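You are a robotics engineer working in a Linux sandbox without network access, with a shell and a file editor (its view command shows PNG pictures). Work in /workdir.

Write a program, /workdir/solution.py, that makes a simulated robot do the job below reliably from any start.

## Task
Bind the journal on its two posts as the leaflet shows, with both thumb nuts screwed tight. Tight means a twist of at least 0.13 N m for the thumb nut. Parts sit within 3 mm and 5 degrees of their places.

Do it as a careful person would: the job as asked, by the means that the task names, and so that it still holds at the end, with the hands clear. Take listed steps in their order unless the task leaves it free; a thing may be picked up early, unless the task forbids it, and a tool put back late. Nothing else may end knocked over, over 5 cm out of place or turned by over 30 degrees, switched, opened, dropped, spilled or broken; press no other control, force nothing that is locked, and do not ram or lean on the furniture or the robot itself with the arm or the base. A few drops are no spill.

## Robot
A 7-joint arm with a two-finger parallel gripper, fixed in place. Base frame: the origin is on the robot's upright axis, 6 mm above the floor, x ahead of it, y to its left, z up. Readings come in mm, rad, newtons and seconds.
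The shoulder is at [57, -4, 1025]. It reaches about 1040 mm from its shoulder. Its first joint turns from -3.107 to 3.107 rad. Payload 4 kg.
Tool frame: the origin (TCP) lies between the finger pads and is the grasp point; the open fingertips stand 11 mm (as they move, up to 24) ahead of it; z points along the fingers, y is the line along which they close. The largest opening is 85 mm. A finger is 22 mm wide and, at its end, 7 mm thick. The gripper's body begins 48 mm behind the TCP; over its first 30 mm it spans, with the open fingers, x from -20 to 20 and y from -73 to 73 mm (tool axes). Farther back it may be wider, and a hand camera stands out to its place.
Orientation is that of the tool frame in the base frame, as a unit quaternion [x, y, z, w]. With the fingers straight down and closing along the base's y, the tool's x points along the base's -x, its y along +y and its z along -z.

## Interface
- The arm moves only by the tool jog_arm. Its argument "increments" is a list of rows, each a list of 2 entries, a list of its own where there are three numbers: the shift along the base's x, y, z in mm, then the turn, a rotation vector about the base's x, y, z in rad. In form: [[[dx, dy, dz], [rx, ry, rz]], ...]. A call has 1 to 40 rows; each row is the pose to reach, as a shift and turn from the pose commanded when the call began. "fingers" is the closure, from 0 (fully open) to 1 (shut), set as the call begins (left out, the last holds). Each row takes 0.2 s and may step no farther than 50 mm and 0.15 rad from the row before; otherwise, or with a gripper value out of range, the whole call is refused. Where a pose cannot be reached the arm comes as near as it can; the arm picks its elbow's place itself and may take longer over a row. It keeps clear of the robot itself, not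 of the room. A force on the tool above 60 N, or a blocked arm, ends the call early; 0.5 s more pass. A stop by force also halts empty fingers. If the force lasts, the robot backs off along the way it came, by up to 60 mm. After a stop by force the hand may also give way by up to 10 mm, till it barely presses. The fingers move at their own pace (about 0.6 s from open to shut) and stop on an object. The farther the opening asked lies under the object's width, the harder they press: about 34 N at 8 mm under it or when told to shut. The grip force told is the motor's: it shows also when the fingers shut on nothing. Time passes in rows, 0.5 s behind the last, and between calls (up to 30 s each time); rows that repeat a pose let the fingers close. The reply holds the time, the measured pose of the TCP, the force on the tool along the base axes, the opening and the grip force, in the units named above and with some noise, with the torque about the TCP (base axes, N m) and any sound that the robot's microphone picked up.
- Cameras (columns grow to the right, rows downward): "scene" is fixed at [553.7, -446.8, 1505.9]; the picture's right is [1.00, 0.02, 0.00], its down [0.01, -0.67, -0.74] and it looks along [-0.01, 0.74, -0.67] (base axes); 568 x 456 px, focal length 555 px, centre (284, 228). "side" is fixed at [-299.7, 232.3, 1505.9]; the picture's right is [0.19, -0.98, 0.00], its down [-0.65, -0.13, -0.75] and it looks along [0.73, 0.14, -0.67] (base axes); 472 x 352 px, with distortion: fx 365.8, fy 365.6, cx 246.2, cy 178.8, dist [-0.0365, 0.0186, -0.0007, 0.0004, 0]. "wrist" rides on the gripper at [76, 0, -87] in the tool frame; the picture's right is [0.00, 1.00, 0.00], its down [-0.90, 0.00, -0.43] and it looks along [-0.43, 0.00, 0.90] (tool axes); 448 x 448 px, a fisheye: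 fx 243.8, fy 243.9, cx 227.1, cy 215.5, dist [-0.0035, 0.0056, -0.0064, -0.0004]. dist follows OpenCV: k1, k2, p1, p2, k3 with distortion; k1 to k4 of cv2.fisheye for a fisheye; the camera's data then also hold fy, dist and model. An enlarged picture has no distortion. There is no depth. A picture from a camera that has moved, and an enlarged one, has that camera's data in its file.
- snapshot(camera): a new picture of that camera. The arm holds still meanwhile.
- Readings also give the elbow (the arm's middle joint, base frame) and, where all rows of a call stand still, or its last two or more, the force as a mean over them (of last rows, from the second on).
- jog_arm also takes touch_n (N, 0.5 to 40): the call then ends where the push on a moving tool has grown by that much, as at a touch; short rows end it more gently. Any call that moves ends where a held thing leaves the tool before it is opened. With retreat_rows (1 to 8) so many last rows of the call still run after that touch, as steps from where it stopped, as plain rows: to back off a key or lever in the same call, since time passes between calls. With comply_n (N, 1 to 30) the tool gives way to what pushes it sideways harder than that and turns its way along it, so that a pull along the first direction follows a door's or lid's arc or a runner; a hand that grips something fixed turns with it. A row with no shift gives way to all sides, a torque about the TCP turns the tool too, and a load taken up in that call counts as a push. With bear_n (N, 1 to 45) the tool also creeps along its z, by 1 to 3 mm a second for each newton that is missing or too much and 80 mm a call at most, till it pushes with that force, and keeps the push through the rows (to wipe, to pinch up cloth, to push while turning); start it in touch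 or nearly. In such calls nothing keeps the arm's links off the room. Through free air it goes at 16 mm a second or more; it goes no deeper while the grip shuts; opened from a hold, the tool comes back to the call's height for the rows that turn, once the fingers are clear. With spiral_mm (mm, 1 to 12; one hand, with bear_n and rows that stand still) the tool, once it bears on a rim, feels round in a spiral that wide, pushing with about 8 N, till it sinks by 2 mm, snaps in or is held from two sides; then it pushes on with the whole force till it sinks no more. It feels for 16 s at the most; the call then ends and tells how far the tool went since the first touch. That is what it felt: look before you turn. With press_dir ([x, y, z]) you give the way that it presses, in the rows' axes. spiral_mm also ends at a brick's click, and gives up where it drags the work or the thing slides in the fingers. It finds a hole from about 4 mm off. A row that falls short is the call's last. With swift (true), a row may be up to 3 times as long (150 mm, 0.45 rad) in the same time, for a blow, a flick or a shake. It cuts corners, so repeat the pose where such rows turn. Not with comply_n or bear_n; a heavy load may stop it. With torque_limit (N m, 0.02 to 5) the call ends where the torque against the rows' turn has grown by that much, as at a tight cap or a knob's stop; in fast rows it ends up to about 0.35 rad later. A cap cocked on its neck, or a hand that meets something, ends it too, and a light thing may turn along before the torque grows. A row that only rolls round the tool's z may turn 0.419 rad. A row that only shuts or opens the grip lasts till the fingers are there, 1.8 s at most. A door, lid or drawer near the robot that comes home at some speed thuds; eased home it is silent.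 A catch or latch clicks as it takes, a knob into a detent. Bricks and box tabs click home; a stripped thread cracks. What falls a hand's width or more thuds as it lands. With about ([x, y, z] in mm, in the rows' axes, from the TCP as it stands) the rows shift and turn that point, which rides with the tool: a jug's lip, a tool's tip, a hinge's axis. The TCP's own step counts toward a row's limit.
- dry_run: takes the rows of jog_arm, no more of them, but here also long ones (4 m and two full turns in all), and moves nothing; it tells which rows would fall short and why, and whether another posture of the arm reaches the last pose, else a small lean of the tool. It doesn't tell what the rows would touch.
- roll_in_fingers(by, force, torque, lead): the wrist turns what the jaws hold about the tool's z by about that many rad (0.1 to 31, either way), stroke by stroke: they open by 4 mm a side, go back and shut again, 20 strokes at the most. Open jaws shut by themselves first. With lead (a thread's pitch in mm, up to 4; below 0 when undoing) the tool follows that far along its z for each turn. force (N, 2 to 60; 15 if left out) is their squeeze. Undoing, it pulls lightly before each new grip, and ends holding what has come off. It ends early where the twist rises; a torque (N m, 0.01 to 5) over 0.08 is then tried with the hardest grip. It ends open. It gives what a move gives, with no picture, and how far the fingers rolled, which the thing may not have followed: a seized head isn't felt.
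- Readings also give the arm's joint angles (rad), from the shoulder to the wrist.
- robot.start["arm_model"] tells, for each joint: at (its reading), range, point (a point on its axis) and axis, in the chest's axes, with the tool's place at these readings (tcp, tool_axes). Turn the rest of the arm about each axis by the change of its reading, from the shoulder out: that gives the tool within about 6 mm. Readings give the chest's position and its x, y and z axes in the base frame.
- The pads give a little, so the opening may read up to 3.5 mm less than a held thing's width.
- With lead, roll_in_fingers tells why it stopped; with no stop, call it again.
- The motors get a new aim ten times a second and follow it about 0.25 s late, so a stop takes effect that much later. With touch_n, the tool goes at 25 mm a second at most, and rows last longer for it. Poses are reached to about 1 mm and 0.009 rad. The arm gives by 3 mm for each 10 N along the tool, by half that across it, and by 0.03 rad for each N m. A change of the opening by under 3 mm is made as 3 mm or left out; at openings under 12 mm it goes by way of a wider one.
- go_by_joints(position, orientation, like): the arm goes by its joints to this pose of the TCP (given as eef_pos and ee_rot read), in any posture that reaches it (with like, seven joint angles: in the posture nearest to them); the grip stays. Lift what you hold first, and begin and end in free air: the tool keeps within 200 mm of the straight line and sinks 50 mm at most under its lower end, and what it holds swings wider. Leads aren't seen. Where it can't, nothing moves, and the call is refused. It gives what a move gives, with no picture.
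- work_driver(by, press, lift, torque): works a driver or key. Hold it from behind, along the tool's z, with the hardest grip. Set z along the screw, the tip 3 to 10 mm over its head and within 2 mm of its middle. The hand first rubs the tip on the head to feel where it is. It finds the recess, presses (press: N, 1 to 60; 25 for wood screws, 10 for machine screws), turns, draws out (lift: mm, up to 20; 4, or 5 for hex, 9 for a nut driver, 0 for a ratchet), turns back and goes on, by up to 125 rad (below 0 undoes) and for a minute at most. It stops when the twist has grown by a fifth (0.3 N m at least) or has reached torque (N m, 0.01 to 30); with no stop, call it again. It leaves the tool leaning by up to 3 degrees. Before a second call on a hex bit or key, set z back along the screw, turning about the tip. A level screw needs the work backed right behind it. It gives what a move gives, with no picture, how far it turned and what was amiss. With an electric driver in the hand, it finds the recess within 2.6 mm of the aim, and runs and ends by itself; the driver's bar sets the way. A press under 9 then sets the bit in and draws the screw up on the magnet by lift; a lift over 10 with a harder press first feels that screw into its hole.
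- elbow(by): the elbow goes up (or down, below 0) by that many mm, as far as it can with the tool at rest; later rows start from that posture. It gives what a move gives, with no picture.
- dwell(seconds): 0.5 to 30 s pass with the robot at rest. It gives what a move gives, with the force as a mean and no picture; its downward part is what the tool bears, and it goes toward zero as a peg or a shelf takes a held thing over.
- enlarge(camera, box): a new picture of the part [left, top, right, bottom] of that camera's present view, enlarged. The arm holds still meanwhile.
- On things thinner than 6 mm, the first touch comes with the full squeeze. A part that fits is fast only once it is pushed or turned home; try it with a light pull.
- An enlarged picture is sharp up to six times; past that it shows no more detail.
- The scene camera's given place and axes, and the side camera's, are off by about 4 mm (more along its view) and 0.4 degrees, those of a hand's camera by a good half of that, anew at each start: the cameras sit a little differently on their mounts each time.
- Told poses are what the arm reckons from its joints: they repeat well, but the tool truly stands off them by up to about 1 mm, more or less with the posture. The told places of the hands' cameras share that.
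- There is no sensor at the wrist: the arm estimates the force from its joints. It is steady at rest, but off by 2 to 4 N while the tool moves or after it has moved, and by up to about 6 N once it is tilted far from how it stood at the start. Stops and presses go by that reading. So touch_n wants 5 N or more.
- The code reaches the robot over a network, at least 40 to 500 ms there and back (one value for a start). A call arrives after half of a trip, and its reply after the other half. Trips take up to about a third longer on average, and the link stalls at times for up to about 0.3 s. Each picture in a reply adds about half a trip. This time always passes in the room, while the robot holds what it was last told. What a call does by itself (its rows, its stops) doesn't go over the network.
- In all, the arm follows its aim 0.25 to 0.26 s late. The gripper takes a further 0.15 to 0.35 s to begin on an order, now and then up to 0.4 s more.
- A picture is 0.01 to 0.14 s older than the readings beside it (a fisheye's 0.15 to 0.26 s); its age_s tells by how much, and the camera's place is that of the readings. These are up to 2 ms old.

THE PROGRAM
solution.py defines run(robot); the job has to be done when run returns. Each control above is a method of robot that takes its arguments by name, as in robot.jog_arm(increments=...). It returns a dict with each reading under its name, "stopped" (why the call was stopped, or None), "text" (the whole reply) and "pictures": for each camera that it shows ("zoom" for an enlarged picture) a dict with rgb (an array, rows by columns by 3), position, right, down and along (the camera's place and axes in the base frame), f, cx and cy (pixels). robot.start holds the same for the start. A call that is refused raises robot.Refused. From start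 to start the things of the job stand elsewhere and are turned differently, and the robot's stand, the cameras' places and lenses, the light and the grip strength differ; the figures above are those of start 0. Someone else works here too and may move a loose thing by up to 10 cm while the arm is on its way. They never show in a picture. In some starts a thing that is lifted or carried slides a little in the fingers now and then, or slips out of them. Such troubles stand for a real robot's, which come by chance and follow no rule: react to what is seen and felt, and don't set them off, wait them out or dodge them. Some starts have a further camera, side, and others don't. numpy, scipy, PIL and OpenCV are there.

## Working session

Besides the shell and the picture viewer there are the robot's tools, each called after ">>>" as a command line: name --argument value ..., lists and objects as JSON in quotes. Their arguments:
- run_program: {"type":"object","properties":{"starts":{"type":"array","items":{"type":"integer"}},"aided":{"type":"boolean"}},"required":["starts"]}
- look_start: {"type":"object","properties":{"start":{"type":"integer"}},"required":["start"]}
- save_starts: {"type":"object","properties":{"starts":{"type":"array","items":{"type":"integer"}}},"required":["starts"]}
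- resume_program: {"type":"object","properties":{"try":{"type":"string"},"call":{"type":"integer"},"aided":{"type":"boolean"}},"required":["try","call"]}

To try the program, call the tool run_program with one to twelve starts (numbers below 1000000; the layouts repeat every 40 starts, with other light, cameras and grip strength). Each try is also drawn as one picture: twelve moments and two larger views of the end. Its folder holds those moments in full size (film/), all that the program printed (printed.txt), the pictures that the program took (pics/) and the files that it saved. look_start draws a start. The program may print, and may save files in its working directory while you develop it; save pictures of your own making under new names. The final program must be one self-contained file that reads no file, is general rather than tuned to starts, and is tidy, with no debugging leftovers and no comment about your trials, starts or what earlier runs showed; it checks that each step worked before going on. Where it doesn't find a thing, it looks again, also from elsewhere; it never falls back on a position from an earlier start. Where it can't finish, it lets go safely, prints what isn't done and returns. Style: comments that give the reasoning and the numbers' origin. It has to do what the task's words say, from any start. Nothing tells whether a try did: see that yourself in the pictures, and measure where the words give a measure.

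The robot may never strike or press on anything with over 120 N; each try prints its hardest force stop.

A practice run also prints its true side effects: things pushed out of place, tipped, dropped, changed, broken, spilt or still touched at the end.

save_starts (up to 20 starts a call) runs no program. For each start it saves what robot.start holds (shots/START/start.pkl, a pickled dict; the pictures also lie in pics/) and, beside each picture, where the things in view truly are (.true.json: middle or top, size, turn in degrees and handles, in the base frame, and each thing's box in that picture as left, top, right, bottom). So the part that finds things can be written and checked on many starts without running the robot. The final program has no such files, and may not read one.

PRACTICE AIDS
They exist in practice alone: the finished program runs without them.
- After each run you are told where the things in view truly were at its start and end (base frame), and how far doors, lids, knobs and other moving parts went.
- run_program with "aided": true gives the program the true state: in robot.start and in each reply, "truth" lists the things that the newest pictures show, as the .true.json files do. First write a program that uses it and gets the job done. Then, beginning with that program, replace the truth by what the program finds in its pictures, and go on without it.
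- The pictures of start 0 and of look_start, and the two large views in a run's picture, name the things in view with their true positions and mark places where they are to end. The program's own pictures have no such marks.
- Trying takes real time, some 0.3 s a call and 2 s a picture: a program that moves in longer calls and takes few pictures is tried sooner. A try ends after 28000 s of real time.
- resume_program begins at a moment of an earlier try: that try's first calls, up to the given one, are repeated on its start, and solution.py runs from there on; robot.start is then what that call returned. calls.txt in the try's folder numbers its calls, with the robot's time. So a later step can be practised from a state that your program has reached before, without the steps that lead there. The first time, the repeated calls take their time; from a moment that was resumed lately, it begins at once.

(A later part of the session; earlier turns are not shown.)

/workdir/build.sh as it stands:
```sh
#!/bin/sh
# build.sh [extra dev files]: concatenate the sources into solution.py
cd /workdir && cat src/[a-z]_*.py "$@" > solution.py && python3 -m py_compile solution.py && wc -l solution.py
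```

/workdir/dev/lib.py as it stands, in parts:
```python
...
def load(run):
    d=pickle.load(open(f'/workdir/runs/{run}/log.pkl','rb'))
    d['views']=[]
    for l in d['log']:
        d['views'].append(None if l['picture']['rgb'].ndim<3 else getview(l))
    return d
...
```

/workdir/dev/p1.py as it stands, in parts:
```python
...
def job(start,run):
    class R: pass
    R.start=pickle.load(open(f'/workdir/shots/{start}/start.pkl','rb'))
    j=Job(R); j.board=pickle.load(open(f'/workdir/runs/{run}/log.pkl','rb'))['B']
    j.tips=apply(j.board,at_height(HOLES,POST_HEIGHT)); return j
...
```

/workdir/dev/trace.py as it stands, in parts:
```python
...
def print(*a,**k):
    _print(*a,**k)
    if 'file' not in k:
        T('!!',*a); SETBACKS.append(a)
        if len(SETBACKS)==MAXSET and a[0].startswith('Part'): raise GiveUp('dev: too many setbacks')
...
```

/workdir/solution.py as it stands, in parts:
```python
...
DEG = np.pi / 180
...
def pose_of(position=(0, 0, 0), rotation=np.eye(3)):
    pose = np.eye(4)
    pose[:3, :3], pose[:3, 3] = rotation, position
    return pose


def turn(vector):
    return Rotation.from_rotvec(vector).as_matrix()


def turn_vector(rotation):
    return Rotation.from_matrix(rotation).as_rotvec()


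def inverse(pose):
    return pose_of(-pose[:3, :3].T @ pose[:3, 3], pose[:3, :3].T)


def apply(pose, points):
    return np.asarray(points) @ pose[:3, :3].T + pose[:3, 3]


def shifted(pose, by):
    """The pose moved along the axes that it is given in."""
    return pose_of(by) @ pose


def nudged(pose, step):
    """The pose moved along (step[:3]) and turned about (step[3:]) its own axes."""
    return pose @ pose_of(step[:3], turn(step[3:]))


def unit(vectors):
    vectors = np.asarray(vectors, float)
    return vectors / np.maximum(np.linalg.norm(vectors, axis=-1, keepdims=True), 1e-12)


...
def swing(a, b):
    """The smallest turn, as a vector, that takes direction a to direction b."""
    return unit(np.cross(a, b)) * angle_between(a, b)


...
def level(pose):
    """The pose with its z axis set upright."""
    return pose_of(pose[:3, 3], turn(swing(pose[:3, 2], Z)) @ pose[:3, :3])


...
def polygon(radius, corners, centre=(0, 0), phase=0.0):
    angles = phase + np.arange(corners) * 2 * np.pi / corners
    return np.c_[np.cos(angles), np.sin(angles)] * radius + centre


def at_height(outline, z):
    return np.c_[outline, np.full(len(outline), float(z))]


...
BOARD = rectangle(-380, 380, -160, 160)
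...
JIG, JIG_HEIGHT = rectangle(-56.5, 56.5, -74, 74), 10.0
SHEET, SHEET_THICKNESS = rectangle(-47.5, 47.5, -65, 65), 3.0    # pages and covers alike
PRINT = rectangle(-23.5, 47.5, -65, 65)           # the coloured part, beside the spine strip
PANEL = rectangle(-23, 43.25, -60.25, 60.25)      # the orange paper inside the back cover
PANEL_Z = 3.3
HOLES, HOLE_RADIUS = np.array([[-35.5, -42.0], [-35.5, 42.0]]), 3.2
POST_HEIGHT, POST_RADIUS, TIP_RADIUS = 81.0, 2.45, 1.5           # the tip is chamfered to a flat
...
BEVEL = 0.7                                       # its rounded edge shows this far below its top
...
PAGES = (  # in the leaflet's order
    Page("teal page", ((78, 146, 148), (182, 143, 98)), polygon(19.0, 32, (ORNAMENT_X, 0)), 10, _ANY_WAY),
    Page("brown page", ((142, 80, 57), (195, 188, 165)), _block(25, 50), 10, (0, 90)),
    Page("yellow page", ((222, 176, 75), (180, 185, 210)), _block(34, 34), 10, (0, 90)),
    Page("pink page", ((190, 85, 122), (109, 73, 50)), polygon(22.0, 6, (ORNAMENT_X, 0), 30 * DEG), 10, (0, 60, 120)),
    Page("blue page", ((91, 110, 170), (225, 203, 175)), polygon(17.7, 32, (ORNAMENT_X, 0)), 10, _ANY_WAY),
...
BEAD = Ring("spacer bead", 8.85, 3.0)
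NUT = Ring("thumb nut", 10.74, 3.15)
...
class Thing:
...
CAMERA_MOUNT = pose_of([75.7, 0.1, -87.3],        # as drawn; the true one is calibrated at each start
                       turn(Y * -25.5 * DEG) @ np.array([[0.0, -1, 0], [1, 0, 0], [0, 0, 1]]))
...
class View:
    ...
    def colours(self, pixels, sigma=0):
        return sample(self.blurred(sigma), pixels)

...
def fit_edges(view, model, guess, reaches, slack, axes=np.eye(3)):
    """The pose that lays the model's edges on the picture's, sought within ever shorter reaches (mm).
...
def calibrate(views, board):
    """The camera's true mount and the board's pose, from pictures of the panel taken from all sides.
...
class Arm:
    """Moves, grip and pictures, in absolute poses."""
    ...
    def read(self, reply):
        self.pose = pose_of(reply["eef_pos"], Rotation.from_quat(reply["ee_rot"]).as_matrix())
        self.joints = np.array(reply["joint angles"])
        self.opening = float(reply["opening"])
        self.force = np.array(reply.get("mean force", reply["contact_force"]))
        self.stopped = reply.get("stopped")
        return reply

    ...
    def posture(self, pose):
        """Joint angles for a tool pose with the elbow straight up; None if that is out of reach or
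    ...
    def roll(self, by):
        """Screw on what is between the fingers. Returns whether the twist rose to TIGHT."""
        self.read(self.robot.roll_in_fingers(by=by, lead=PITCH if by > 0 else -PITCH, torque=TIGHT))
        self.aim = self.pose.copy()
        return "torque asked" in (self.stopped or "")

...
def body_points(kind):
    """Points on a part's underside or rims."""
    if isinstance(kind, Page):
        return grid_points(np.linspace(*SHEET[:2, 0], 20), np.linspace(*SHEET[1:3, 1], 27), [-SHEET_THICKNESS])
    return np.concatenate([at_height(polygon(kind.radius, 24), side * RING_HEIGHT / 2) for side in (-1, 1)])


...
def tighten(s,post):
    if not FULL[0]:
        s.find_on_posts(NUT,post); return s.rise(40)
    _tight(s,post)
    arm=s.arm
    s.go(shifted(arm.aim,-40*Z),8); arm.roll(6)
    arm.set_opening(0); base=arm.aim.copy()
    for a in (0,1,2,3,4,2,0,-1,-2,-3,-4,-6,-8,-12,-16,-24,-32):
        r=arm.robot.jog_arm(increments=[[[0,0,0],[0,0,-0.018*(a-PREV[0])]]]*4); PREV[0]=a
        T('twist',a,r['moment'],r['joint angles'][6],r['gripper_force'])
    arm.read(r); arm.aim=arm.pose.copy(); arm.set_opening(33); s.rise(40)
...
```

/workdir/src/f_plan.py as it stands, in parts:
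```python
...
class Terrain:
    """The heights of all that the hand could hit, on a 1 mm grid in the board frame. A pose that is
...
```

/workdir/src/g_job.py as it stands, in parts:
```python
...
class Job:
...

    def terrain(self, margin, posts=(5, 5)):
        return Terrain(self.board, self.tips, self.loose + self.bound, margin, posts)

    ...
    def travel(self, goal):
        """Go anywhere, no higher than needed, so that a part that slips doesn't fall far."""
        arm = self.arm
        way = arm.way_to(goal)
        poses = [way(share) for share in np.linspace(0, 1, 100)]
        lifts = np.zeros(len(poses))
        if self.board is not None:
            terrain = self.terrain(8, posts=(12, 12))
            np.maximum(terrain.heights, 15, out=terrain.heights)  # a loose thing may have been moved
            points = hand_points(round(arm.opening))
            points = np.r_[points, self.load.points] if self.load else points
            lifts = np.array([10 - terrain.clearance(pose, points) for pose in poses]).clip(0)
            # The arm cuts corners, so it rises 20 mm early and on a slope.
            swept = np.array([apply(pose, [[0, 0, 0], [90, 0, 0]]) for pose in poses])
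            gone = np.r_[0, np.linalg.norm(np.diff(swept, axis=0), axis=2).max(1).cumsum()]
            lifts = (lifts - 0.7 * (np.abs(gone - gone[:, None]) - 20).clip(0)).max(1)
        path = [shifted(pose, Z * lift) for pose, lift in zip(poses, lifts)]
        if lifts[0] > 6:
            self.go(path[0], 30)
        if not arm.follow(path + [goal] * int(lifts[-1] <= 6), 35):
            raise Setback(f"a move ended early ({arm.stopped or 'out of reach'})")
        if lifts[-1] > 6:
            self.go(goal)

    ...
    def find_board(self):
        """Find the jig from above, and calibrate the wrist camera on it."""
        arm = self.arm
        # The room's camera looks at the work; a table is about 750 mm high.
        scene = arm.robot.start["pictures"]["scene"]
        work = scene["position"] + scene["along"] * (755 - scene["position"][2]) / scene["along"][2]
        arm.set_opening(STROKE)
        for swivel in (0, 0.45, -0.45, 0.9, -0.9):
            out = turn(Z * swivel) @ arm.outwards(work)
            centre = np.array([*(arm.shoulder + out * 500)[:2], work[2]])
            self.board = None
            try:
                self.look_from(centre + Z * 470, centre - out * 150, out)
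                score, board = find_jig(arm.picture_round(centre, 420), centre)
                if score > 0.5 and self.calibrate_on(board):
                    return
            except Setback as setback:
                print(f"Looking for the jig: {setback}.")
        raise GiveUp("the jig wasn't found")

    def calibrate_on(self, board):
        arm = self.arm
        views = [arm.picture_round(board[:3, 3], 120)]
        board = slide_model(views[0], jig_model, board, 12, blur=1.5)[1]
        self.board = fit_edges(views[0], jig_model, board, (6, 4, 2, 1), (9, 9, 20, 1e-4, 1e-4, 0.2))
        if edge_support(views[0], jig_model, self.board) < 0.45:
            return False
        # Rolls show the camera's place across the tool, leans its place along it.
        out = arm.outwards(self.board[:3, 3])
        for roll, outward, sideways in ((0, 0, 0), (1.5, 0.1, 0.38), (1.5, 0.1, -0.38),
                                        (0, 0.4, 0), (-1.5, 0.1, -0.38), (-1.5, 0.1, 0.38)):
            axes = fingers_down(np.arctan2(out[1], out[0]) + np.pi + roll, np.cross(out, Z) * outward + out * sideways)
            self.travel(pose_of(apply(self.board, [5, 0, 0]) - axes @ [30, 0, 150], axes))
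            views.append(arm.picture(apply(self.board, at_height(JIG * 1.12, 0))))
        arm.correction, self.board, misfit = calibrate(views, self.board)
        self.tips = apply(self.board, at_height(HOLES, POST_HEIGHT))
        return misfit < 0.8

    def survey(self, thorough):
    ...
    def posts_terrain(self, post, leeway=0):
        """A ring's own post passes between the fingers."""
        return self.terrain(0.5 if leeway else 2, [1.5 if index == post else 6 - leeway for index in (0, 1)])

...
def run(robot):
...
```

```bash
cd /workdir && python3 - <<'E'
from dev.ed import Ed
with Ed('src/g_job.py') as e:
    e.rep('''        self.board = fit_edges(views[0], jig_model, board, (6, 4, 2, 1), (9, 9, 20, 1e-4, 1e-4, 0.2))
''','''        self.set_board(fit_edges(views[0], jig_model, board, (6, 4, 2, 1), (9, 9, 20, 1e-4, 1e-4, 0.2)))
''')
    e.rep('''        arm.correction, self.board, misfit = calibrate(views, self.board)
        self.tips = apply(self.board, at_height(HOLES, POST_HEIGHT))
        return misfit < 0.8
''','''        arm.correction, board, misfit = calibrate(views, self.board)
        self.set_board(board)
        return misfit < 0.8

    def set_board(self, pose):
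        self.board, self.tips = pose, apply(pose, at_height(HOLES, POST_HEIGHT))
''')
E
cat > dev/mock.py <<'E'
"""A crude stand-in for the robot (painter's renderer, no physics), to smoke-test solution.py."""
import sys,os,pickle,importlib.util,numpy as np,cv2
from scipy.spatial.transform import Rotation as R
os.makedirs('/tmp/mock',exist_ok=True); os.chdir('/tmp/mock')
spec=importlib.util.spec_from_file_location('S','/workdir/solution.py'); S=importlib.util.module_from_spec(spec); sys.modules['S']=S; spec.loader.exec_module(S)
from S import *
def prism(pose,o,z0,z1,col,decals=()):
    return pose,o,z0,z1,np.array(col,float),decals
class Mock:
    class Refused(Exception): pass
    def __init__(s,things,events={},start=5):
        s.start=pickle.load(open(f'/workdir/shots/{start}/start.pkl','rb')); s.B=pickle.load(open(f'/workdir/runs/018_start{start}/log.pkl','rb'))['B']
        s.arm=Arm(s); s.pose=s.arm.pose.copy(); s.q=s.arm.joints; s.open=85.; s.held=None; s.t=0
        s.things=[Thing(k,s.B@p) for k,p in things]; s.events=dict(events); s.picks=0; s.since=0; s.seated=[]
    def reply(s,stopped=None):
        q=s.arm.posture(s.pose); s.q=s.q if q is None else q
        return {'eef_pos':s.pose[:3,3],'ee_rot':R.from_matrix(s.pose[:3,:3]).as_quat(),'joint angles':s.q,'opening':s.open,'contact_force':[0,0,0],'moment':[0,0,0],'gripper_force':0,'stopped':stopped,'text':str(stopped),'time_s':s.t}
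    def go_by_joints(s,**k): return s.reply()
    def local(s,t): return inverse(s.B)@t.pose
    def on_post(s,t):
        p=s.local(t); h=apply(p,at_height(HOLES,0))[0] if isinstance(t.kind,Page) else p[:3,3]
        return np.linalg.norm(h[:2]-HOLES,axis=1).min()<2.5
    def jog_arm(s,increments,fingers=None,touch_n=None):
        assert 1<=len(increments)<=40; base=s.pose.copy(); last=base; s.t+=1+.2*len(increments); s.since+=1
        if fingers is not None:
            w=85*(1-fingers)
            if s.held and w>s.open:
                t=s.held[0]; s.held=None; p=s.local(t); n=sum(isinstance(x.kind,Page) for x in s.seated)
                if s.on_post(t):
                    if t.kind is not NUT: p[2,3]=6+13*n if isinstance(t.kind,Page) else 13*n-2; s.seated.append(t)
                else:
                    p=level(p if p[2,2]>0 else nudged(p,[0,0,0,np.pi,0,0])) if abs(p[2,2])>.5 else p; p[2,3]=3 if isinstance(t.kind,Page) else 5 if abs(p[2,2])>.5 else t.kind.radius
                t.pose=s.B@p
            if not s.held:
                for t in s.things:
                    p=inverse(s.pose)@t.pose
                    pts=apply(p,at_height(t.kind.ornament,6)) if isinstance(t.kind,Page) else apply(p,body_points(t.kind)); c=pts.mean(0); wd=np.ptp(pts[:,1])
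                    if abs(c[0])<13 and abs(c[1])<6 and 10<c[2]<28 and w<wd<s.open: s.held=t,p; w=wd; s.picks+=1; s.since=0
                s.open=w
        for d,r in increments:
            new=pose_of(base[:3,3]+d,turn(r)@base[:3,:3])
            if np.linalg.norm((new-last)[:3,3])>50 or np.linalg.norm(turn_vector(new[:3,:3]@last[:3,:3].T))>0.15: raise s.Refused('step')
            s.pose=last=new
            if s.held:
                t=s.held[0]; t.pose=s.pose@s.held[1]
                if t.kind is NUT and s.on_post(t) and touch_n and s.local(t)[2,3]<81.5:
                    s.pose=shifted(s.pose,Z*(81.5-s.local(t)[2,3])); t.pose=s.pose@s.held[1]; return s.reply('touch')
        ev=s.events.get(s.picks)
        if ev and s.held and s.since==ev[0]:
            s.held[0].pose=s.B@ev[1]; s.held=None; s.open=0; return s.reply('the held thing left the tool')
        return s.reply()
    def roll_in_fingers(s,by,lead,torque):
        s.held=None; s.open=32; s.t+=60
        t=min(s.things,key=lambda t:np.linalg.norm((t.pose-s.pose)[:3,3])); p=s.local(t); p[2,3]=max(76,p[2,3]-min(by,16)/7); t.pose=s.B@p
        return s.reply('the twist at the wrist rose to the torque asked for' if p[2,3]<=76 else None)
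    def enlarge(s,camera,box):
        L=s.start['pictures']['wrist']; c=(np.array(box[:2])+box[2:])/2-[L['cx'],L['cy']]; th=np.linalg.norm(c)/L['f']
        cam=s.pose@CAMERA_MOUNT@pose_of(rotation=turn(swing(Z,[*(unit(c)*np.sin(th)),np.cos(th)]))); f=224/np.tan(min(1.0,(box[2]-box[0])/2/L['f']))
        im=np.full((896,896,3),(190,165,110),np.uint8); ic=inverse(cam); B=s.B
        def poly(P,col):
            P=apply(ic,P); out=[]
            for a,b in zip(P,np.roll(P,-1,0)):
                if a[2]>20: out.append(a)
                if (a[2]>20)!=(b[2]>20): out.append(a+(b-a)*(20-a[2])/(b[2]-a[2]))
            if len(out)>2: P=np.array(out); cv2.fillPoly(im,[np.round((P[:,:2]/P[:,2:]*2*f+447.5)*8).astype(np.int32)],tuple(map(float,col)),shift=3)
        items=[prism(B,BOARD,-18,0,(110,110,110)),prism(B,JIG,0,10,(215,170,140),[(SHEET,10,(45,60,45)),(PANEL,PANEL_Z,(210,135,75))])]; rest=[]
        for t in s.things:
            if isinstance(t.kind,Page):
                rest+=[prism(t.pose,SHEET,-3,0,(170,160,120),[(PRINT,0,t.kind.colours[0])]+[(polygon(3.2,16,h),0,(40,40,40)) for h in HOLES]),prism(t.pose,t.kind.ornament,0,t.kind.height-BEVEL,t.kind.colours[1])]
            else:
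                p=t.pose if apply(inverse(t.pose),cam[:3,3])[2]>0 else nudged(t.pose,[0,0,0,np.pi,0,0])
                rest.append(prism(p,polygon(t.kind.radius,24),-5,5,(205,160,110) if t.kind is BEAD else (220,180,40),[(polygon(t.kind.bore,16),5,(40,30,20))]))
        for h in HOLES:
            rest+=[prism(B,polygon(POST_RADIUS,12,h),z,min(z+3,79.6),(150,90,40)) for z in range(3,80,3)]+[prism(B,polygon(TIP_RADIUS,12,h),79.6,81,(250,190,100))]
        for pose,o,z0,z1,col,decals in items+sorted(rest,key=lambda i:apply(i[0],[*i[1].mean(0),i[3]])[2]):
            lo,hi=apply(pose,at_height(o,z0)),apply(pose,at_height(o,z1))
            if apply(ic,hi)[:,2].max()<20: continue
            for i in range(len(o)): poly([lo[i-1],lo[i],hi[i],hi[i-1]],col*.45)
            poly(hi,col)
            for oo,z,cc in decals: poly(apply(pose,at_height(oo,z)),cc)
        rgb=(cv2.GaussianBlur(cv2.resize(im,(448,448),interpolation=cv2.INTER_AREA),(0,0),.7)+np.random.randn(448,448,3)).clip(0,255).astype(np.uint8)
        return {'text':'','pictures':{'zoom':dict(rgb=rgb,position=cam[:3,3],right=cam[:3,0],down=cam[:3,1],along=cam[:3,2],f=f,cx=224,cy=224)}}
def P(x,y,z,yaw=0,tilt=0): return pose_of([x,y,z],turn(Z*yaw*DEG)@turn(Y*tilt*DEG))
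things=[(k,P(*p)) for k,p in zip(PAGES,[(311,93,3,84),(-320,-84,3,-2),(-170,76,3,2),(328,-77,3,181),(-300,76,3,1),(-200,-80,3,-67)])]
things+=[(BEAD,P(*p)) for p in [(180,-41,5),(106,-143,5),(147,-156,5),(172,0,5),(216,-68,5),(106,8,5),(210,-121,8.85,30,90),(105,105,5),(-81,-152,5),(43,-185,-9.15,50,90)]]+[(NUT,P(161,40,5)),(NUT,P(270,184,-13))]
events={} if len(sys.argv)<2 else eval(sys.argv[1])
S.MAXSET=99; S.MAXTIME=1e9
m=Mock(things,events); S.run(m)
print(m.t,[(t.kind.name.split()[0],round(float(m.local(t)[2,3]))) for t in m.things if m.on_post(t)])
E
./build.sh dev/trace.py && time python3 dev/mock.py; grep -c . /tmp/mock/trace.txt; grep -E 'survey|hints|stock|set_down|plan_spot|False' /tmp/mock/trace.txt | cut -c1-200
```

```text
1828 solution.py
The journal is bound and both nuts are tight.
1048.4000000000005 [('teal', 6), ('brown', 19), ('yellow', 32), ('pink', 45), ('blue', 58), ('front', 71), ('spacer', 37), ('spacer', 37), ('spacer', 50), ('spacer', 24), ('spacer', 50), ('spacer', 11), ('spacer', 63), ('spacer', 11), ('spacer', 24), ('spacer', 63), ('thumb', 76), ('thumb', 76)]
261
find_rings[c44 v34 8.7s] hints bead [  43.1 -184.9   -9.1] y48 t89.9 e47; bead [ 210.1 -120.9    8.9] y-151 t90.0 e32
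find_rings[c68 v57 11.7s] hints bead [  43.  -184.9   -9.1] y-131 t89.9 e44; bead [-370.2  -84.    10.1] y179 t67.6 e13; bead [-370.3  -86.    10.1] y-180 t67.3 e13
survey[c72 v59 25.1s] False 10 beads 2 nuts: teal [311.   93.    3.2] y84 t0.1 e0; pink [328.  -76.9   3.2] y-179 t0.1 e0; bead [ 147.  -155.9    5. ] y0 t0.0 e41; bead [180.  -40.9   5. ] y0 t0.0 e65
take_stock[c72 v59 25.1s] 10 beads 2 nuts 6 pages
plan_grasp[c348 v168 0.3s] [  39.5 -189.2    9.2] y-130 t0.0 held [-5.5  -0.   18.36] sk89.9 direct False
plan_grasp[c351 v169 0.3s] [  39.5 -189.2    9.2] y-130 t0.0 held [-5.5   0.   18.36] sk90.0 direct False
plan_spot[c356 v170 0.2s] [102.7 -40.6  23.9] y-161 t60.0
set_down[c361 v170 0.3s] [ 90. -45.   5.] y-0 t0.0
plan_grasp[c382 v178 0.8s] [ 201.6 -125.9   27.8] y-150 t14.0 held [-4.9   0.   20.77] sk76.0 direct False
plan_grasp[c384 v179 0.8s] [ 203.4 -124.8   27. ] y-150 t7.0 held [-5.42  0.   18.99] sk83.1 direct False
plan_spot[c389 v180 0.2s] [239.  -89.   23.5] y-176 t60.0
set_down[c393 v180 0.3s] [225. -90.   5.] y-0 t0.0
plan_grasp[c461 v207 0.7s] [270.  185.1   9.7] y90 t14.0 held [-6.4   0.   21.81] sk14.0 direct False
plan_grasp[c463 v208 0.7s] [270.  184.9   9.7] y90 t14.0 held [-6.4  -0.   21.81] sk14.0 direct False
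plan_spot[c468 v209 0.1s] [167.2 -55.5  30.1] y64 t5.0
set_down[c473 v209 0.2s] [165. -60.   5.] y-0 t0.0
real	0m54.806s
user	0m54.557s
sys	0m0.560s
```

```bash
cd /workdir && time python3 dev/mock.py "{1:(3,P(0,0,74)),3:(3,P(-35.5,-42,76)),5:(2,P(25,40,11)),7:(2,P(45,10,19,30)),9:(2,P(-150,115,8)),11:(2,P(11,0,34)),23:(4,P(-35.5,-42,81.5))}"; grep -E '!!|stock|set_down|plan_spot|====' /tmp/mock/trace.txt | cut -c1-100; ./build.sh dev/trace.py dev/e7.py && python3 dev/mock.py
```

```text
Still running in the background as job /tmp/bash_jobs.1000/9254e771a714 (pid 2269).
```

```bash
grep -E '!!|stock|set_down|plan_spot|====' /tmp/mock/trace.txt | cut -c1-100
```

```text
take_stock[c72 v59 25.5s] 10 beads 2 nuts 6 pages
!! Part 1: a move ended early (the held thing left the tool).
take_stock[c140 v110 23.9s] 10 beads 2 nuts 6 pages
plan_spot[c148 v112 0.6s] [  16.  -146.3   26.8] y-26 t0.8
set_down[c152 v112 0.7s] [  15.  -135.     3.5] y-86 t0.0
!! Part 1: a move ended early (the held thing left the tool).
take_stock[c222 v166 24.2s] 10 beads 2 nuts 6 pages
plan_spot[c230 v168 0.5s] [  16.  -146.9   27.6] y-26 t0.7
set_down[c234 v168 0.6s] [  15.  -135.     3.5] y-86 t0.0
!! Part 1: a move ended early (the held thing left the tool).
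take_stock[c301 v220 24.4s] 10 beads 2 nuts 6 pages
plan_spot[c309 v222 0.7s] [264.   37.3  27.7] y19 t0.5
set_down[c314 v222 0.7s] [255.   45.    3.5] y-41 t0.0
!! Part 1: a move ended early (the held thing left the tool).
take_stock[c380 v273 24.7s] 10 beads 2 nuts 6 pages
plan_spot[c388 v275 0.7s] [235.8  63.8  27.8] y49 t0.1
set_down[c393 v275 0.7s] [225.   60.    3.5] y19 t0.0
!! Part 1: a move ended early (the held thing left the tool).
take_stock[c463 v330 25.5s] 10 beads 2 nuts 6 pages
add[c487 v339 167.7s] ==== 1 teal page done at 348 s, wall 169
!! Part 2: a move ended early (the held thing left the tool).
take_stock[c679 v509 123.9s] 10 beads 2 nuts 6 pages
!! Part 2: the spacer bead isn't where it was seen.
take_stock[c869 v682 122.1s] 10 beads 2 nuts 6 pages
!! Part 2: the spacer bead isn't where it was seen.
take_stock[c1060 v855 123.5s] 10 beads 2 nuts 6 pages
!! Part 2: the spacer bead isn't where it was seen.
```

```bash
kill -- -$(cat /tmp/bash_jobs.1000/9254e771a714/pid); grep -A12 -m1 'Part 2' /tmp/mock/trace.txt | cut -c1-1100 | tail -7
```

```text
look_closely[c556 v392 0.3s] spacer bead [ 210.  -121.     8.9] y-150 t90.0 e61 sup0.12 
look_closely[c559 v394 2.8s] spacer bead [-369.   -84.1   13.1] y179 t67.3 e13 sup0.12 NOT THERE
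survey[c559 v394 27.7s] False 9 beads 2 nuts: pink [328.  -76.9   3.2] y-179 t0.1 e0; bead [ 147.1 -155.9    5. ] y0 t0.0 e40; bead [180.  -40.9   5. ] y0 t0.0 e65; bead [216.1 -67.9   5. ] y0 t0.0 e58; bead [ 106.1 -142.9    5. ] y0 t0.0 e64; bead [172.    0.1   5. ] y0 t0.1 e66; bead [105.  105.1   5. ] y0 t0.1 e66; nut [161.   40.1   5. ] y0 t0.0 e66; nut [270.  184.2 -13. ] y0 t0.0 e65; bead [ -80.9 -151.9    5. ] y-0 t0.0 e62; blue [-300.1   76.1    2.8] y1 t0.2 e0; yellow [-170.    75.8    3.6] y2 t0.2 e0; front [-199.9  -80.1    3.4] y-67 t0.3 e0; brown [-319.9  -84.1    3.2] y-2 t0.3 e0; bead [  43.1 -185.    -9.1] y49 t89.9 e53; bead [ 210.  -121.     8.9] y-150 t90.0 e61
find_rings[c592 v426 23.9s] hints bead [  43.  -184.9   -9.1] y-128 t90.0 e44; bead [-370.2  -84.1   10.1] y179 t67.2 e13; nut [-353.3 -142.1   14. ] y-94 t89.9 e15
find_rings[c622 v455 21.2s] hints bead [  43.1 -184.9   -9.1] y48 t89.9 e47; bead [ 210.1 -120.9    8.9] y-150 t90.0 e33; nut [ 360.  -135.9   14.4] y-88 t89.9 e18
find_rings[c651 v483 21.3s] hints bead [ 210.1 -120.8    8.9] y30 t89.9 e51; bead [  43.1 -184.8   -9.1] y50 t89.9 e48
find_rings[c677 v508 23.5s] hints bead [  43.  -184.9   -9.1] y-144 t90.0 e32; bead [-368.9  -78.2   13.4] y-179 t66.8 e12
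```

```bash
grep -B5 -m1 "isn't where" /tmp/mock/trace.txt | cut -c1-1100
```

```text
look_closely[c679 v509 0.3s] spacer bead [ 210.  -121.     8.9] y30 t89.9 e62 sup0.12 
survey[c679 v509 96.1s] True 10 beads 2 nuts: blue [-300.1   76.1    2.8] y1 t0.2 e0; yellow [-170.    75.6    4. ] y2 t0.2 e0; front [-199.9  -80.1    3.8] y-67 t0.2 e0; brown [-319.8  -84.1    3.5] y-2 t0.2 e0; bead [ -81. -152.    5.] y0 t0.0 e60; bead [17.9  4.4 21. ] y-0 t0.1 e39; pink [327.9 -77.    3.6] y-179 t0.1 e0; bead [ 147.1 -155.9    5. ] y0 t0.0 e41; bead [180.  -40.9   5. ] y0 t0.0 e65; bead [216.1 -67.9   5. ] y0 t0.0 e57; bead [ 106.1 -142.9    5. ] y0 t0.0 e64; bead [172.    0.1   5. ] y0 t0.1 e66; bead [105.  105.1   5. ] y0 t0.0 e66; nut [161.   40.1   5. ] y0 t0.0 e66; nut [270.  184.2 -13. ] y0 t0.0 e65; bead [ 5.  -3.5 21. ] y-0 t0.1 e38; bead [ 210.  -121.     8.9] y30 t89.9 e62
take_stock[c679 v509 123.9s] 10 beads 2 nuts 6 pages
plan_grasp[c679 v509 0.3s] [-0.5 -4.9 43. ] y15 t7.0 held [ 8.34  0.   21.17] sk7.1 direct True
look_closely[c683 v511 1.4s] spacer bead [ 5.  -3.5 21. ] y-0 t0.1 e38 sup0.12 NOT THERE
!! Part 2: the spacer bead isn't where it was seen.
```

```bash
cd /workdir && python3 - <<'E'
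from dev.ed import Ed
with Ed('src/g_job.py') as e:
    e.rep('''    def terrain(self, margin, posts=(5, 5)):
        return Terrain(self.board, self.tips, self.loose + self.bound, margin, posts)''','''    def terrain(self, margin):
        return Terrain(self.board, self.tips, self.loose + self.bound, margin, (margin + 4,) * 2)''')
    e.rep("self.terrain(8, posts=(12, 12))","self.terrain(8)")
    e.rep('''        return self.terrain(0.5 if leeway else 2, [1.5 if index == post else 6 - leeway for index in (0, 1)])''','''        margins = [1.5 if index == post else 6 - leeway for index in (0, 1)]
        return Terrain(self.board, self.tips, self.bound, 2 - leeway / 2, margins)''')
with Ed('dev/mock.py') as e:
    e.rep("ev=s.events.get(s.picks)","n=len(S.JOB[0].bound)+1; ev=s.events.get(n)")
    e.rep("s.held[0].pose=s.B@ev[1];","s.held[0].pose=s.B@ev[1]; del s.events[n];")
E
./build.sh dev/trace.py; time timeout 570 python3 dev/mock.py "{1:(3,P(0,0,74)),2:(3,P(-35.5,-42,76)),3:(2,P(25,40,11)),4:(2,P(45,10,19,30)),5:(2,P(-150,115,8)),17:(4,P(-35.5,-42,81.5))}"; grep -E '!!|stock|set_down|plan_spot|====' /tmp/mock/trace.txt | cut -c1-100
```

```text
1829 solution.py
Part 1: a move ended early (the held thing left the tool).
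Part 2: a move ended early (the held thing left the tool).
Part 3: a move ended early (the held thing left the tool).
Part 4: a move ended early (the held thing left the tool).
Part 5: a move ended early (the held thing left the tool).
The journal is bound and both nuts are tight.
1290.6000000000013 [('teal', 6), ('brown', 19), ('yellow', 32), ('pink', 45), ('blue', 58), ('front', 71), ('spacer', 37), ('spacer', 37), ('spacer', 50), ('spacer', 24), ('spacer', 50), ('spacer', 11), ('spacer', 63), ('spacer', 11), ('spacer', 24), ('spacer', 63), ('thumb', 76), ('thumb', 76)]
take_stock[c72 v59 24.6s] 10 beads 2 nuts 6 pages
!! Part 1: a move ended early (the held thing left the tool).
take_stock[c140 v110 23.9s] 10 beads 2 nuts 6 pages
add[c162 v119 51.1s] ==== 1 teal page done at 114 s, wall 52
!! Part 2: a move ended early (the held thing left the tool).
take_stock[c235 v175 24.3s] 10 beads 2 nuts 6 pages
add[c256 v183 26.8s] ==== 2 spacer bead done at 177 s, wall 79
!! Part 3: a move ended early (the held thing left the tool).
take_stock[c445 v350 128.8s] 9 beads 2 nuts 6 pages
add[c468 v358 131.3s] ==== 3 spacer bead done at 265 s, wall 211
!! Part 4: a move ended early (the held thing left the tool).
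take_stock[c535 v409 24.9s] 8 beads 2 nuts 6 pages
add[c560 v418 27.0s] ==== 4 brown page done at 337 s, wall 238
!! Part 5: a move ended early (the held thing left the tool).
take_stock[c747 v583 131.0s] 8 beads 2 nuts 6 pages
add[c768 v591 133.3s] ==== 5 spacer bead done at 418 s, wall 372
add[c788 v599 1.3s] ==== 6 spacer bead done at 442 s, wall 373
add[c810 v608 1.3s] ==== 7 yellow page done at 469 s, wall 375
add[c831 v616 1.3s] ==== 8 spacer bead done at 494 s, wall 376
add[c851 v624 1.3s] ==== 9 spacer bead done at 519 s, wall 377
add[c874 v633 1.4s] ==== 10 pink page done at 552 s, wall 379
add[c895 v641 1.3s] ==== 11 spacer bead done at 577 s, wall 380
add[c915 v649 1.3s] ==== 12 spacer bead done at 601 s, wall 381
add[c937 v658 1.3s] ==== 13 blue page done at 627 s, wall 383
plan_spot[c945 v660 0.2s] [102.7 -40.6  23.9] y-161 t60.0
set_down[c950 v660 0.3s] [ 90. -45.   5.] y0 t0.0
add[c971 v668 2.8s] ==== 14 spacer bead done at 672 s, wall 386
plan_spot[c978 v670 0.2s] [239.  -89.   23.5] y-176 t60.0
set_down[c982 v670 0.3s] [225. -90.   5.] y0 t0.0
add[c1002 v678 3.9s] ==== 15 spacer bead done at 715 s, wall 390
add[c1023 v687 1.3s] ==== 16 front cover done at 741 s, wall 391
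add[c1050 v697 1.4s] ==== 17 thumb nut done at 1005 s, wall 392
plan_spot[c1057 v699 0.1s] [167.2 -55.5  30.2] y64 t5.0
set_down[c1062 v699 0.2s] [165. -60.   5.] y0 t0.0
add[c1088 v709 3.4s] ==== 18 thumb nut done at 1287 s, wall 396
!! The journal is bound and both nuts are tight.
!! 1290.6000000000013 [('teal', 6), ('brown', 19), ('yellow', 32), ('pink', 45), ('blue', 58), ('fro
real	6m36.403s
user	6m32.123s
sys	0m2.765s
```

```bash
cd /workdir && ./build.sh dev/trace.py dev/e7.py && timeout 300 python3 dev/mock.py && (nohup sh -c 'for i in $(seq 1 10); do sleep 100; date; top -bn1 | head -12 | tail -5; done' > /tmp/top.log 2>&1 &) ; echo ok
```

```text
1874 solution.py
163.19999999999996 [('brown', 6), ('spacer', 11), ('spacer', 11)]
ok
```

>>> run_program --starts '[0,9,10,11,12,13]'

```text
start 0: the program ran to its end; ended at 630 s after 309 calls; force stops 0; side effects: none; picture: runs/020_start0/film.png
truly, at the start (base frame, mm): teal journal page middle [853.0, 231.0, 759.0], turned -144.0 degrees; spacer bead middle [419.0, 275.0, 757.0], turned 178.0 degrees; spacer bead middle [417.0, 185.0, 743.0], turned -164.0 degrees; brown journal page middle [157.0, 499.0, 759.0], turned -70.0 degrees; spacer bead middle [483.0, 214.0, 757.0], turned -166.0 degrees; spacer bead middle [654.0, 256.0, 757.0], turned 48.0 degrees; yellow journal page middle [443.0, 510.0, 759.0], turned -39.0 degrees; spacer bead middle [616.0, 131.0, 757.0], turned -8.0 degrees; spacer bead middle [640.0, 169.0, 757.0], turned 19.0 degrees; pink journal page middle [698.0, 87.0, 759.0], turned -44.0 degrees; spacer bead middle [565.0, 429.0, 757.0], turned -34.0 degrees; spacer bead middle [402.0, 226.0, 743.0], turned -41.0 degrees; blue journal page middle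 [345.0, 595.0, 759.0], turned -40.0 degrees; spacer bead middle [686.0, 193.0, 757.0], turned 94.0 degrees; spacer bead middle [670.0, 352.0, 757.0], turned 139.0 degrees; front cover middle [324.0, 352.0, 758.0], turned -151.0 degrees
truly, at the end (base frame, mm): teal journal page middle [520.0, 341.0, 762.0], turned -40.0 degrees; spacer bead middle [419.0, 275.0, 757.0], turned 178.0 degrees; spacer bead middle [466.0, 332.0, 763.0], turned -121.0 degrees; brown journal page middle [157.0, 499.0, 759.0], turned -70.0 degrees; spacer bead middle [483.0, 214.0, 757.0], turned -166.0 degrees; spacer bead middle [654.0, 256.0, 757.0], turned 48.0 degrees; yellow journal page middle [443.0, 510.0, 759.0], turned -39.0 degrees; spacer bead middle [616.0, 131.0, 757.0], turned -8.0 degrees; spacer bead middle [640.0, 169.0, 757.0], turned 19.0 degrees; pink journal page middle [698.0, 87.0, 759.0], turned -44.0 degrees; spacer bead middle [565.0, 429.0, 757.0], turned -34.0 degrees; spacer bead middle [520.0, 397.0, 763.0], turned 96.0 degrees; blue journal page middle [345.0, 595.0, 759.0], turned -40.0 degrees; spacer bead middle [686.0, 193.0, 757.0], turned 94.0 degrees; spacer bead middle [670.0, 352.0, 757.0], turned 139.0 degrees; front cover middle [324.0, 352.0, 758.0], turned -151.0 degrees
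Part 3: the spacer bead isn't where it was seen.

start 9: the program ran to its end; ended at 251 s after 177 calls; force stops 0; side effects: none; picture: runs/020_start9/film.png
truly, at the start (base frame, mm): teal journal page middle [746.0, -388.0, 758.0], turned -14.0 degrees; spacer bead middle [559.0, -130.0, 758.0], turned -42.0 degrees; spacer bead middle [495.0, -32.0, 758.0], turned 103.0 degrees; brown journal page middle [468.0, 314.0, 759.0], turned -98.0 degrees; spacer bead middle [400.0, 38.0, 740.0], turned 149.0 degrees; spacer bead middle [649.0, -256.0, 758.0], turned 110.0 degrees; yellow journal page middle [663.0, 164.0, 759.0], turned -85.0 degrees; spacer bead middle [427.0, -52.0, 740.0], turned -11.0 degrees; spacer bead middle [462.0, -83.0, 758.0], turned -164.0 degrees; pink journal page middle [513.0, -334.0, 759.0], turned -54.0 degrees; spacer bead middle [648.0, -98.0, 758.0], turned -160.0 degrees; spacer bead middle [631.0, -219.0, 758.0], turned 168.0 degrees; blue journal page middle [656.0, 294.0, 759.0], turned -86.0 degrees; spacer bead middle [423.0, -178.0, 743.0], turned 131.0 degrees; spacer bead middle [706.0, -109.0, 758.0], turned 93.0 degrees; front cover middle [510.0, 156.0, 759.0], turned -89.0 degrees
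truly, at the end (base frame, mm): teal journal page middle [597.0, -10.0, 762.0], turned -88.0 degrees; spacer bead middle [559.0, -130.0, 758.0], turned -42.0 degrees; spacer bead middle [495.0, -32.0, 758.0], turned 103.0 degrees; brown journal page middle [468.0, 314.0, 759.0], turned -98.0 degrees; spacer bead middle [637.0, 27.0, 764.0], turned 154.0 degrees; spacer bead middle [649.0, -256.0, 758.0], turned 110.0 degrees; yellow journal page middle [663.0, 164.0, 759.0], turned -85.0 degrees; spacer bead middle [427.0, -52.0, 740.0], turned -11.0 degrees; spacer bead middle [462.0, -83.0, 758.0], turned -164.0 degrees; pink journal page middle [513.0, -334.0, 759.0], turned -54.0 degrees; spacer bead middle [648.0, -98.0, 758.0], turned -160.0 degrees; spacer bead middle [631.0, -219.0, 758.0], turned 168.0 degrees; blue journal page middle [656.0, 294.0, 759.0], turned -86.0 degrees; spacer bead middle [553.0, 24.0, 764.0], turned -156.0 degrees; spacer bead middle [706.0, -109.0, 758.0], turned 93.0 degrees; front cover middle [510.0, 156.0, 759.0], turned -89.0 degrees

start 10: the program ran to its end; ended at 260 s after 192 calls; force stops 0; side effects: none; picture: runs/020_start10/film.png
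truly, at the start (base frame, mm): teal journal page middle [850.0, 138.0, 768.0], turned -40.0 degrees; spacer bead middle [527.0, 144.0, 766.0], turned 99.0 degrees; spacer bead middle [789.0, 196.0, 766.0], turned 61.0 degrees; brown journal page middle [237.0, 436.0, 768.0], turned -138.0 degrees; spacer bead middle [469.0, 157.0, 748.0], turned 128.0 degrees; spacer bead middle [606.0, 154.0, 766.0], turned 151.0 degrees; yellow journal page middle [501.0, 476.0, 768.0], turned -44.0 degrees; spacer bead middle [496.0, 120.0, 748.0], turned 103.0 degrees; spacer bead middle [683.0, 129.0, 766.0], turned 134.0 degrees; pink journal page middle [707.0, 8.0, 768.0], turned 99.0 degrees; spacer bead middle [663.0, 250.0, 766.0], turned 134.0 degrees; spacer bead middle [698.0, 214.0, 766.0], turned 134.0 degrees; blue journal page middle [411.0, 569.0, 768.0], turned -45.0 degrees; spacer bead middle [718.0, 155.0, 766.0], turned -131.0 degrees; spacer bead middle [714.0, 298.0, 766.0], turned 134.0 degrees; front cover middle [421.0, 351.0, 767.0], turned -142.0 degrees
truly, at the end (base frame, mm): teal journal page middle [469.0, 204.0, 768.0], turned -135.0 degrees; spacer bead middle [527.0, 144.0, 766.0], turned 99.0 degrees; spacer bead middle [573.0, 355.0, 769.0], turned 93.0 degrees; brown journal page middle [237.0, 436.0, 768.0], turned -138.0 degrees; spacer bead middle [469.0, 157.0, 748.0], turned 128.0 degrees; spacer bead middle [606.0, 154.0, 766.0], turned 151.0 degrees; yellow journal page middle [501.0, 476.0, 768.0], turned -44.0 degrees; spacer bead middle [496.0, 120.0, 748.0], turned 103.0 degrees; spacer bead middle [510.0, 299.0, 769.0], turned 138.0 degrees; pink journal page middle [707.0, 8.0, 768.0], turned 99.0 degrees; spacer bead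 middle [663.0, 250.0, 766.0], turned 134.0 degrees; spacer bead middle [698.0, 214.0, 766.0], turned 134.0 degrees; blue journal page middle [411.0, 569.0, 768.0], turned -45.0 degrees; spacer bead middle [718.0, 155.0, 766.0], turned -131.0 degrees; spacer bead middle [714.0, 298.0, 766.0], turned 134.0 degrees; front cover middle [421.0, 351.0, 767.0], turned -142.0 degrees
Part 1: the teal page can't be threaded in this grip.

start 11: the program ran to its end; ended at 460 s after 360 calls; force stops 0; side effects: none; picture: runs/020_start11/film.png
truly, at the start (base frame, mm): teal journal page middle [789.0, 88.0, 756.0], turned -21.0 degrees; spacer bead middle [450.0, 47.0, 740.0], turned 140.0 degrees; spacer bead middle [644.0, 119.0, 755.0], turned 140.0 degrees; brown journal page middle [136.0, 478.0, 756.0], turned 109.0 degrees; spacer bead middle [540.0, 164.0, 755.0], turned -126.0 degrees; spacer bead middle [321.0, 220.0, 755.0], turned 40.0 degrees; yellow journal page middle [405.0, 470.0, 756.0], turned -46.0 degrees; spacer bead middle [754.0, 232.0, 737.0], turned -96.0 degrees; spacer bead middle [524.0, 115.0, 755.0], turned 152.0 degrees; pink journal page middle [643.0, -17.0, 756.0], turned 120.0 degrees; spacer bead middle [557.0, 237.0, 755.0], turned 132.0 degrees; spacer bead middle [718.0, 201.0, 755.0], turned 80.0 degrees; blue journal page middle [318.0, 567.0, 756.0], turned -47.0 degrees; spacer bead middle [486.0, 9.0, 740.0], turned 129.0 degrees; spacer bead middle [609.0, 283.0, 755.0], turned 132.0 degrees; front cover middle [273.0, 322.0, 756.0], turned -114.0 degrees
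truly, at the end (base frame, mm): teal journal page middle [789.0, 88.0, 756.0], turned -21.0 degrees; spacer bead middle [405.0, 291.0, 761.0], turned -144.0 degrees; spacer bead middle [644.0, 119.0, 755.0], turned 140.0 degrees; brown journal page middle [136.0, 478.0, 756.0], turned 109.0 degrees; spacer bead middle [540.0, 164.0, 755.0], turned -126.0 degrees; spacer bead middle [321.0, 220.0, 755.0], turned 40.0 degrees; yellow journal page middle [405.0, 470.0, 756.0], turned -46.0 degrees; spacer bead middle [754.0, 232.0, 737.0], turned -96.0 degrees; spacer bead middle [524.0, 115.0, 755.0], turned 152.0 degrees; pink journal page middle [643.0, -17.0, 756.0], turned 120.0 degrees; spacer bead middle [557.0, 237.0, 755.0], turned 132.0 degrees; spacer bead middle [718.0, 201.0, 755.0], turned 80.0 degrees; blue journal page middle [318.0, 567.0, 756.0], turned -47.0 degrees; spacer bead middle [467.0, 346.0, 761.0], turned 108.0 degrees; spacer bead middle [609.0, 283.0, 755.0], turned 132.0 degrees; front cover middle [460.0, 292.0, 759.0], turned -48.0 degrees

start 12: the program ran to its end; ended at 438 s after 321 calls; force stops 0; side effects: none; picture: runs/020_start12/film.png
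truly, at the start (base frame, mm): teal journal page middle [821.0, 222.0, 753.0], turned -113.0 degrees; spacer bead middle [700.0, 317.0, 754.0], turned 152.0 degrees; spacer bead middle [532.0, 341.0, 754.0], turned 130.0 degrees; brown journal page middle [145.0, 665.0, 753.0], turned 29.0 degrees; spacer bead middle [574.0, 193.0, 754.0], turned -88.0 degrees; spacer bead middle [611.0, 216.0, 754.0], turned 175.0 degrees; yellow journal page middle [411.0, 609.0, 756.0], turned -44.0 degrees; spacer bead middle [585.0, 313.0, 754.0], turned -16.0 degrees; spacer bead middle [435.0, 304.0, 754.0], turned -177.0 degrees; pink journal page middle [680.0, 97.0, 754.0], turned -42.0 degrees; spacer bead middle [570.0, 381.0, 754.0], turned 134.0 degrees; spacer bead middle [520.0, 174.0, 754.0], turned 62.0 degrees; blue journal page middle [321.0, 703.0, 756.0], turned -45.0 degrees; spacer bead middle [761.0, 374.0, 736.0], turned -141.0 degrees; spacer bead middle [620.0, 429.0, 754.0], turned 134.0 degrees; front cover middle [321.0, 378.0, 755.0], turned -130.0 degrees
truly, at the end (base frame, mm): teal journal page middle [821.0, 222.0, 753.0], turned -113.0 degrees; spacer bead middle [700.0, 317.0, 754.0], turned 152.0 degrees; spacer bead middle [532.0, 341.0, 754.0], turned 130.0 degrees; brown journal page middle [145.0, 665.0, 753.0], turned 29.0 degrees; spacer bead middle [574.0, 193.0, 754.0], turned -88.0 degrees; spacer bead middle [479.0, 488.0, 757.0], turned -141.0 degrees; yellow journal page middle [411.0, 609.0, 756.0], turned -44.0 degrees; spacer bead middle [585.0, 313.0, 754.0], turned -16.0 degrees; spacer bead middle [435.0, 304.0, 754.0], turned -177.0 degrees; pink journal page middle [712.0, 29.0, 738.0], turned -43.0 degrees; spacer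 bead middle [569.0, 381.0, 754.0], turned 134.0 degrees; spacer bead middle [520.0, 174.0, 754.0], turned 62.0 degrees; blue journal page middle [321.0, 703.0, 756.0], turned -45.0 degrees; spacer bead middle [418.0, 430.0, 757.0], turned -107.0 degrees; spacer bead middle [620.0, 429.0, 754.0], turned 134.0 degrees; front cover middle [321.0, 378.0, 755.0], turned -130.0 degrees
Part 1: the pink page isn't where it was seen.

start 13: the program ran to its end; ended at 217 s after 173 calls; force stops 0; side effects: none; picture: runs/020_start13/film.png
truly, at the start (base frame, mm): teal journal page middle [741.0, 219.0, 756.0], turned -158.0 degrees; spacer bead middle [337.0, 220.0, 757.0], turned 19.0 degrees; spacer bead middle [261.0, 256.0, 757.0], turned 71.0 degrees; brown journal page middle [23.0, 557.0, 758.0], turned -114.0 degrees; spacer bead middle [549.0, 230.0, 757.0], turned 133.0 degrees; spacer bead middle [527.0, 271.0, 757.0], turned -157.0 degrees; yellow journal page middle [280.0, 544.0, 758.0], turned -37.0 degrees; spacer bead middle [219.0, 322.0, 757.0], turned 165.0 degrees; spacer bead middle [386.0, 144.0, 742.0], turned 141.0 degrees; pink journal page middle [633.0, 85.0, 756.0], turned 71.0 degrees; spacer bead middle [466.0, 337.0, 757.0], turned 141.0 degrees; spacer bead middle [315.0, 253.0, 757.0], turned 59.0 degrees; blue journal page middle [180.0, 627.0, 758.0], turned -38.0 degrees; spacer bead middle [445.0, 222.0, 757.0], turned 50.0 degrees; spacer bead middle [510.0, 392.0, 757.0], turned 141.0 degrees; front cover middle [182.0, 425.0, 758.0], turned -41.0 degrees
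truly, at the end (base frame, mm): teal journal page middle [741.0, 219.0, 756.0], turned -158.0 degrees; spacer bead middle [361.0, 432.0, 763.0], turned 34.0 degrees; spacer bead middle [309.0, 366.0, 763.0], turned 60.0 degrees; brown journal page middle [23.0, 557.0, 758.0], turned -114.0 degrees; spacer bead middle [549.0, 230.0, 757.0], turned 133.0 degrees; spacer bead middle [527.0, 271.0, 757.0], turned -157.0 degrees; yellow journal page middle [280.0, 544.0, 758.0], turned -37.0 degrees; spacer bead middle [219.0, 322.0, 757.0], turned 165.0 degrees; spacer bead middle [386.0, 144.0, 742.0], turned 141.0 degrees; pink journal page middle [362.0, 377.0, 761.0], turned -39.0 degrees; spacer bead middle [466.0, 337.0, 757.0], turned 141.0 degrees; spacer bead middle [315.0, 253.0, 757.0], turned 59.0 degrees; blue journal page middle [180.0, 627.0, 758.0], turned -38.0 degrees; spacer bead middle [445.0, 222.0, 757.0], turned 50.0 degrees; spacer bead middle [510.0, 392.0, 757.0], turned 141.0 degrees; front cover middle [182.0, 425.0, 758.0], turned -41.0 degrees
```

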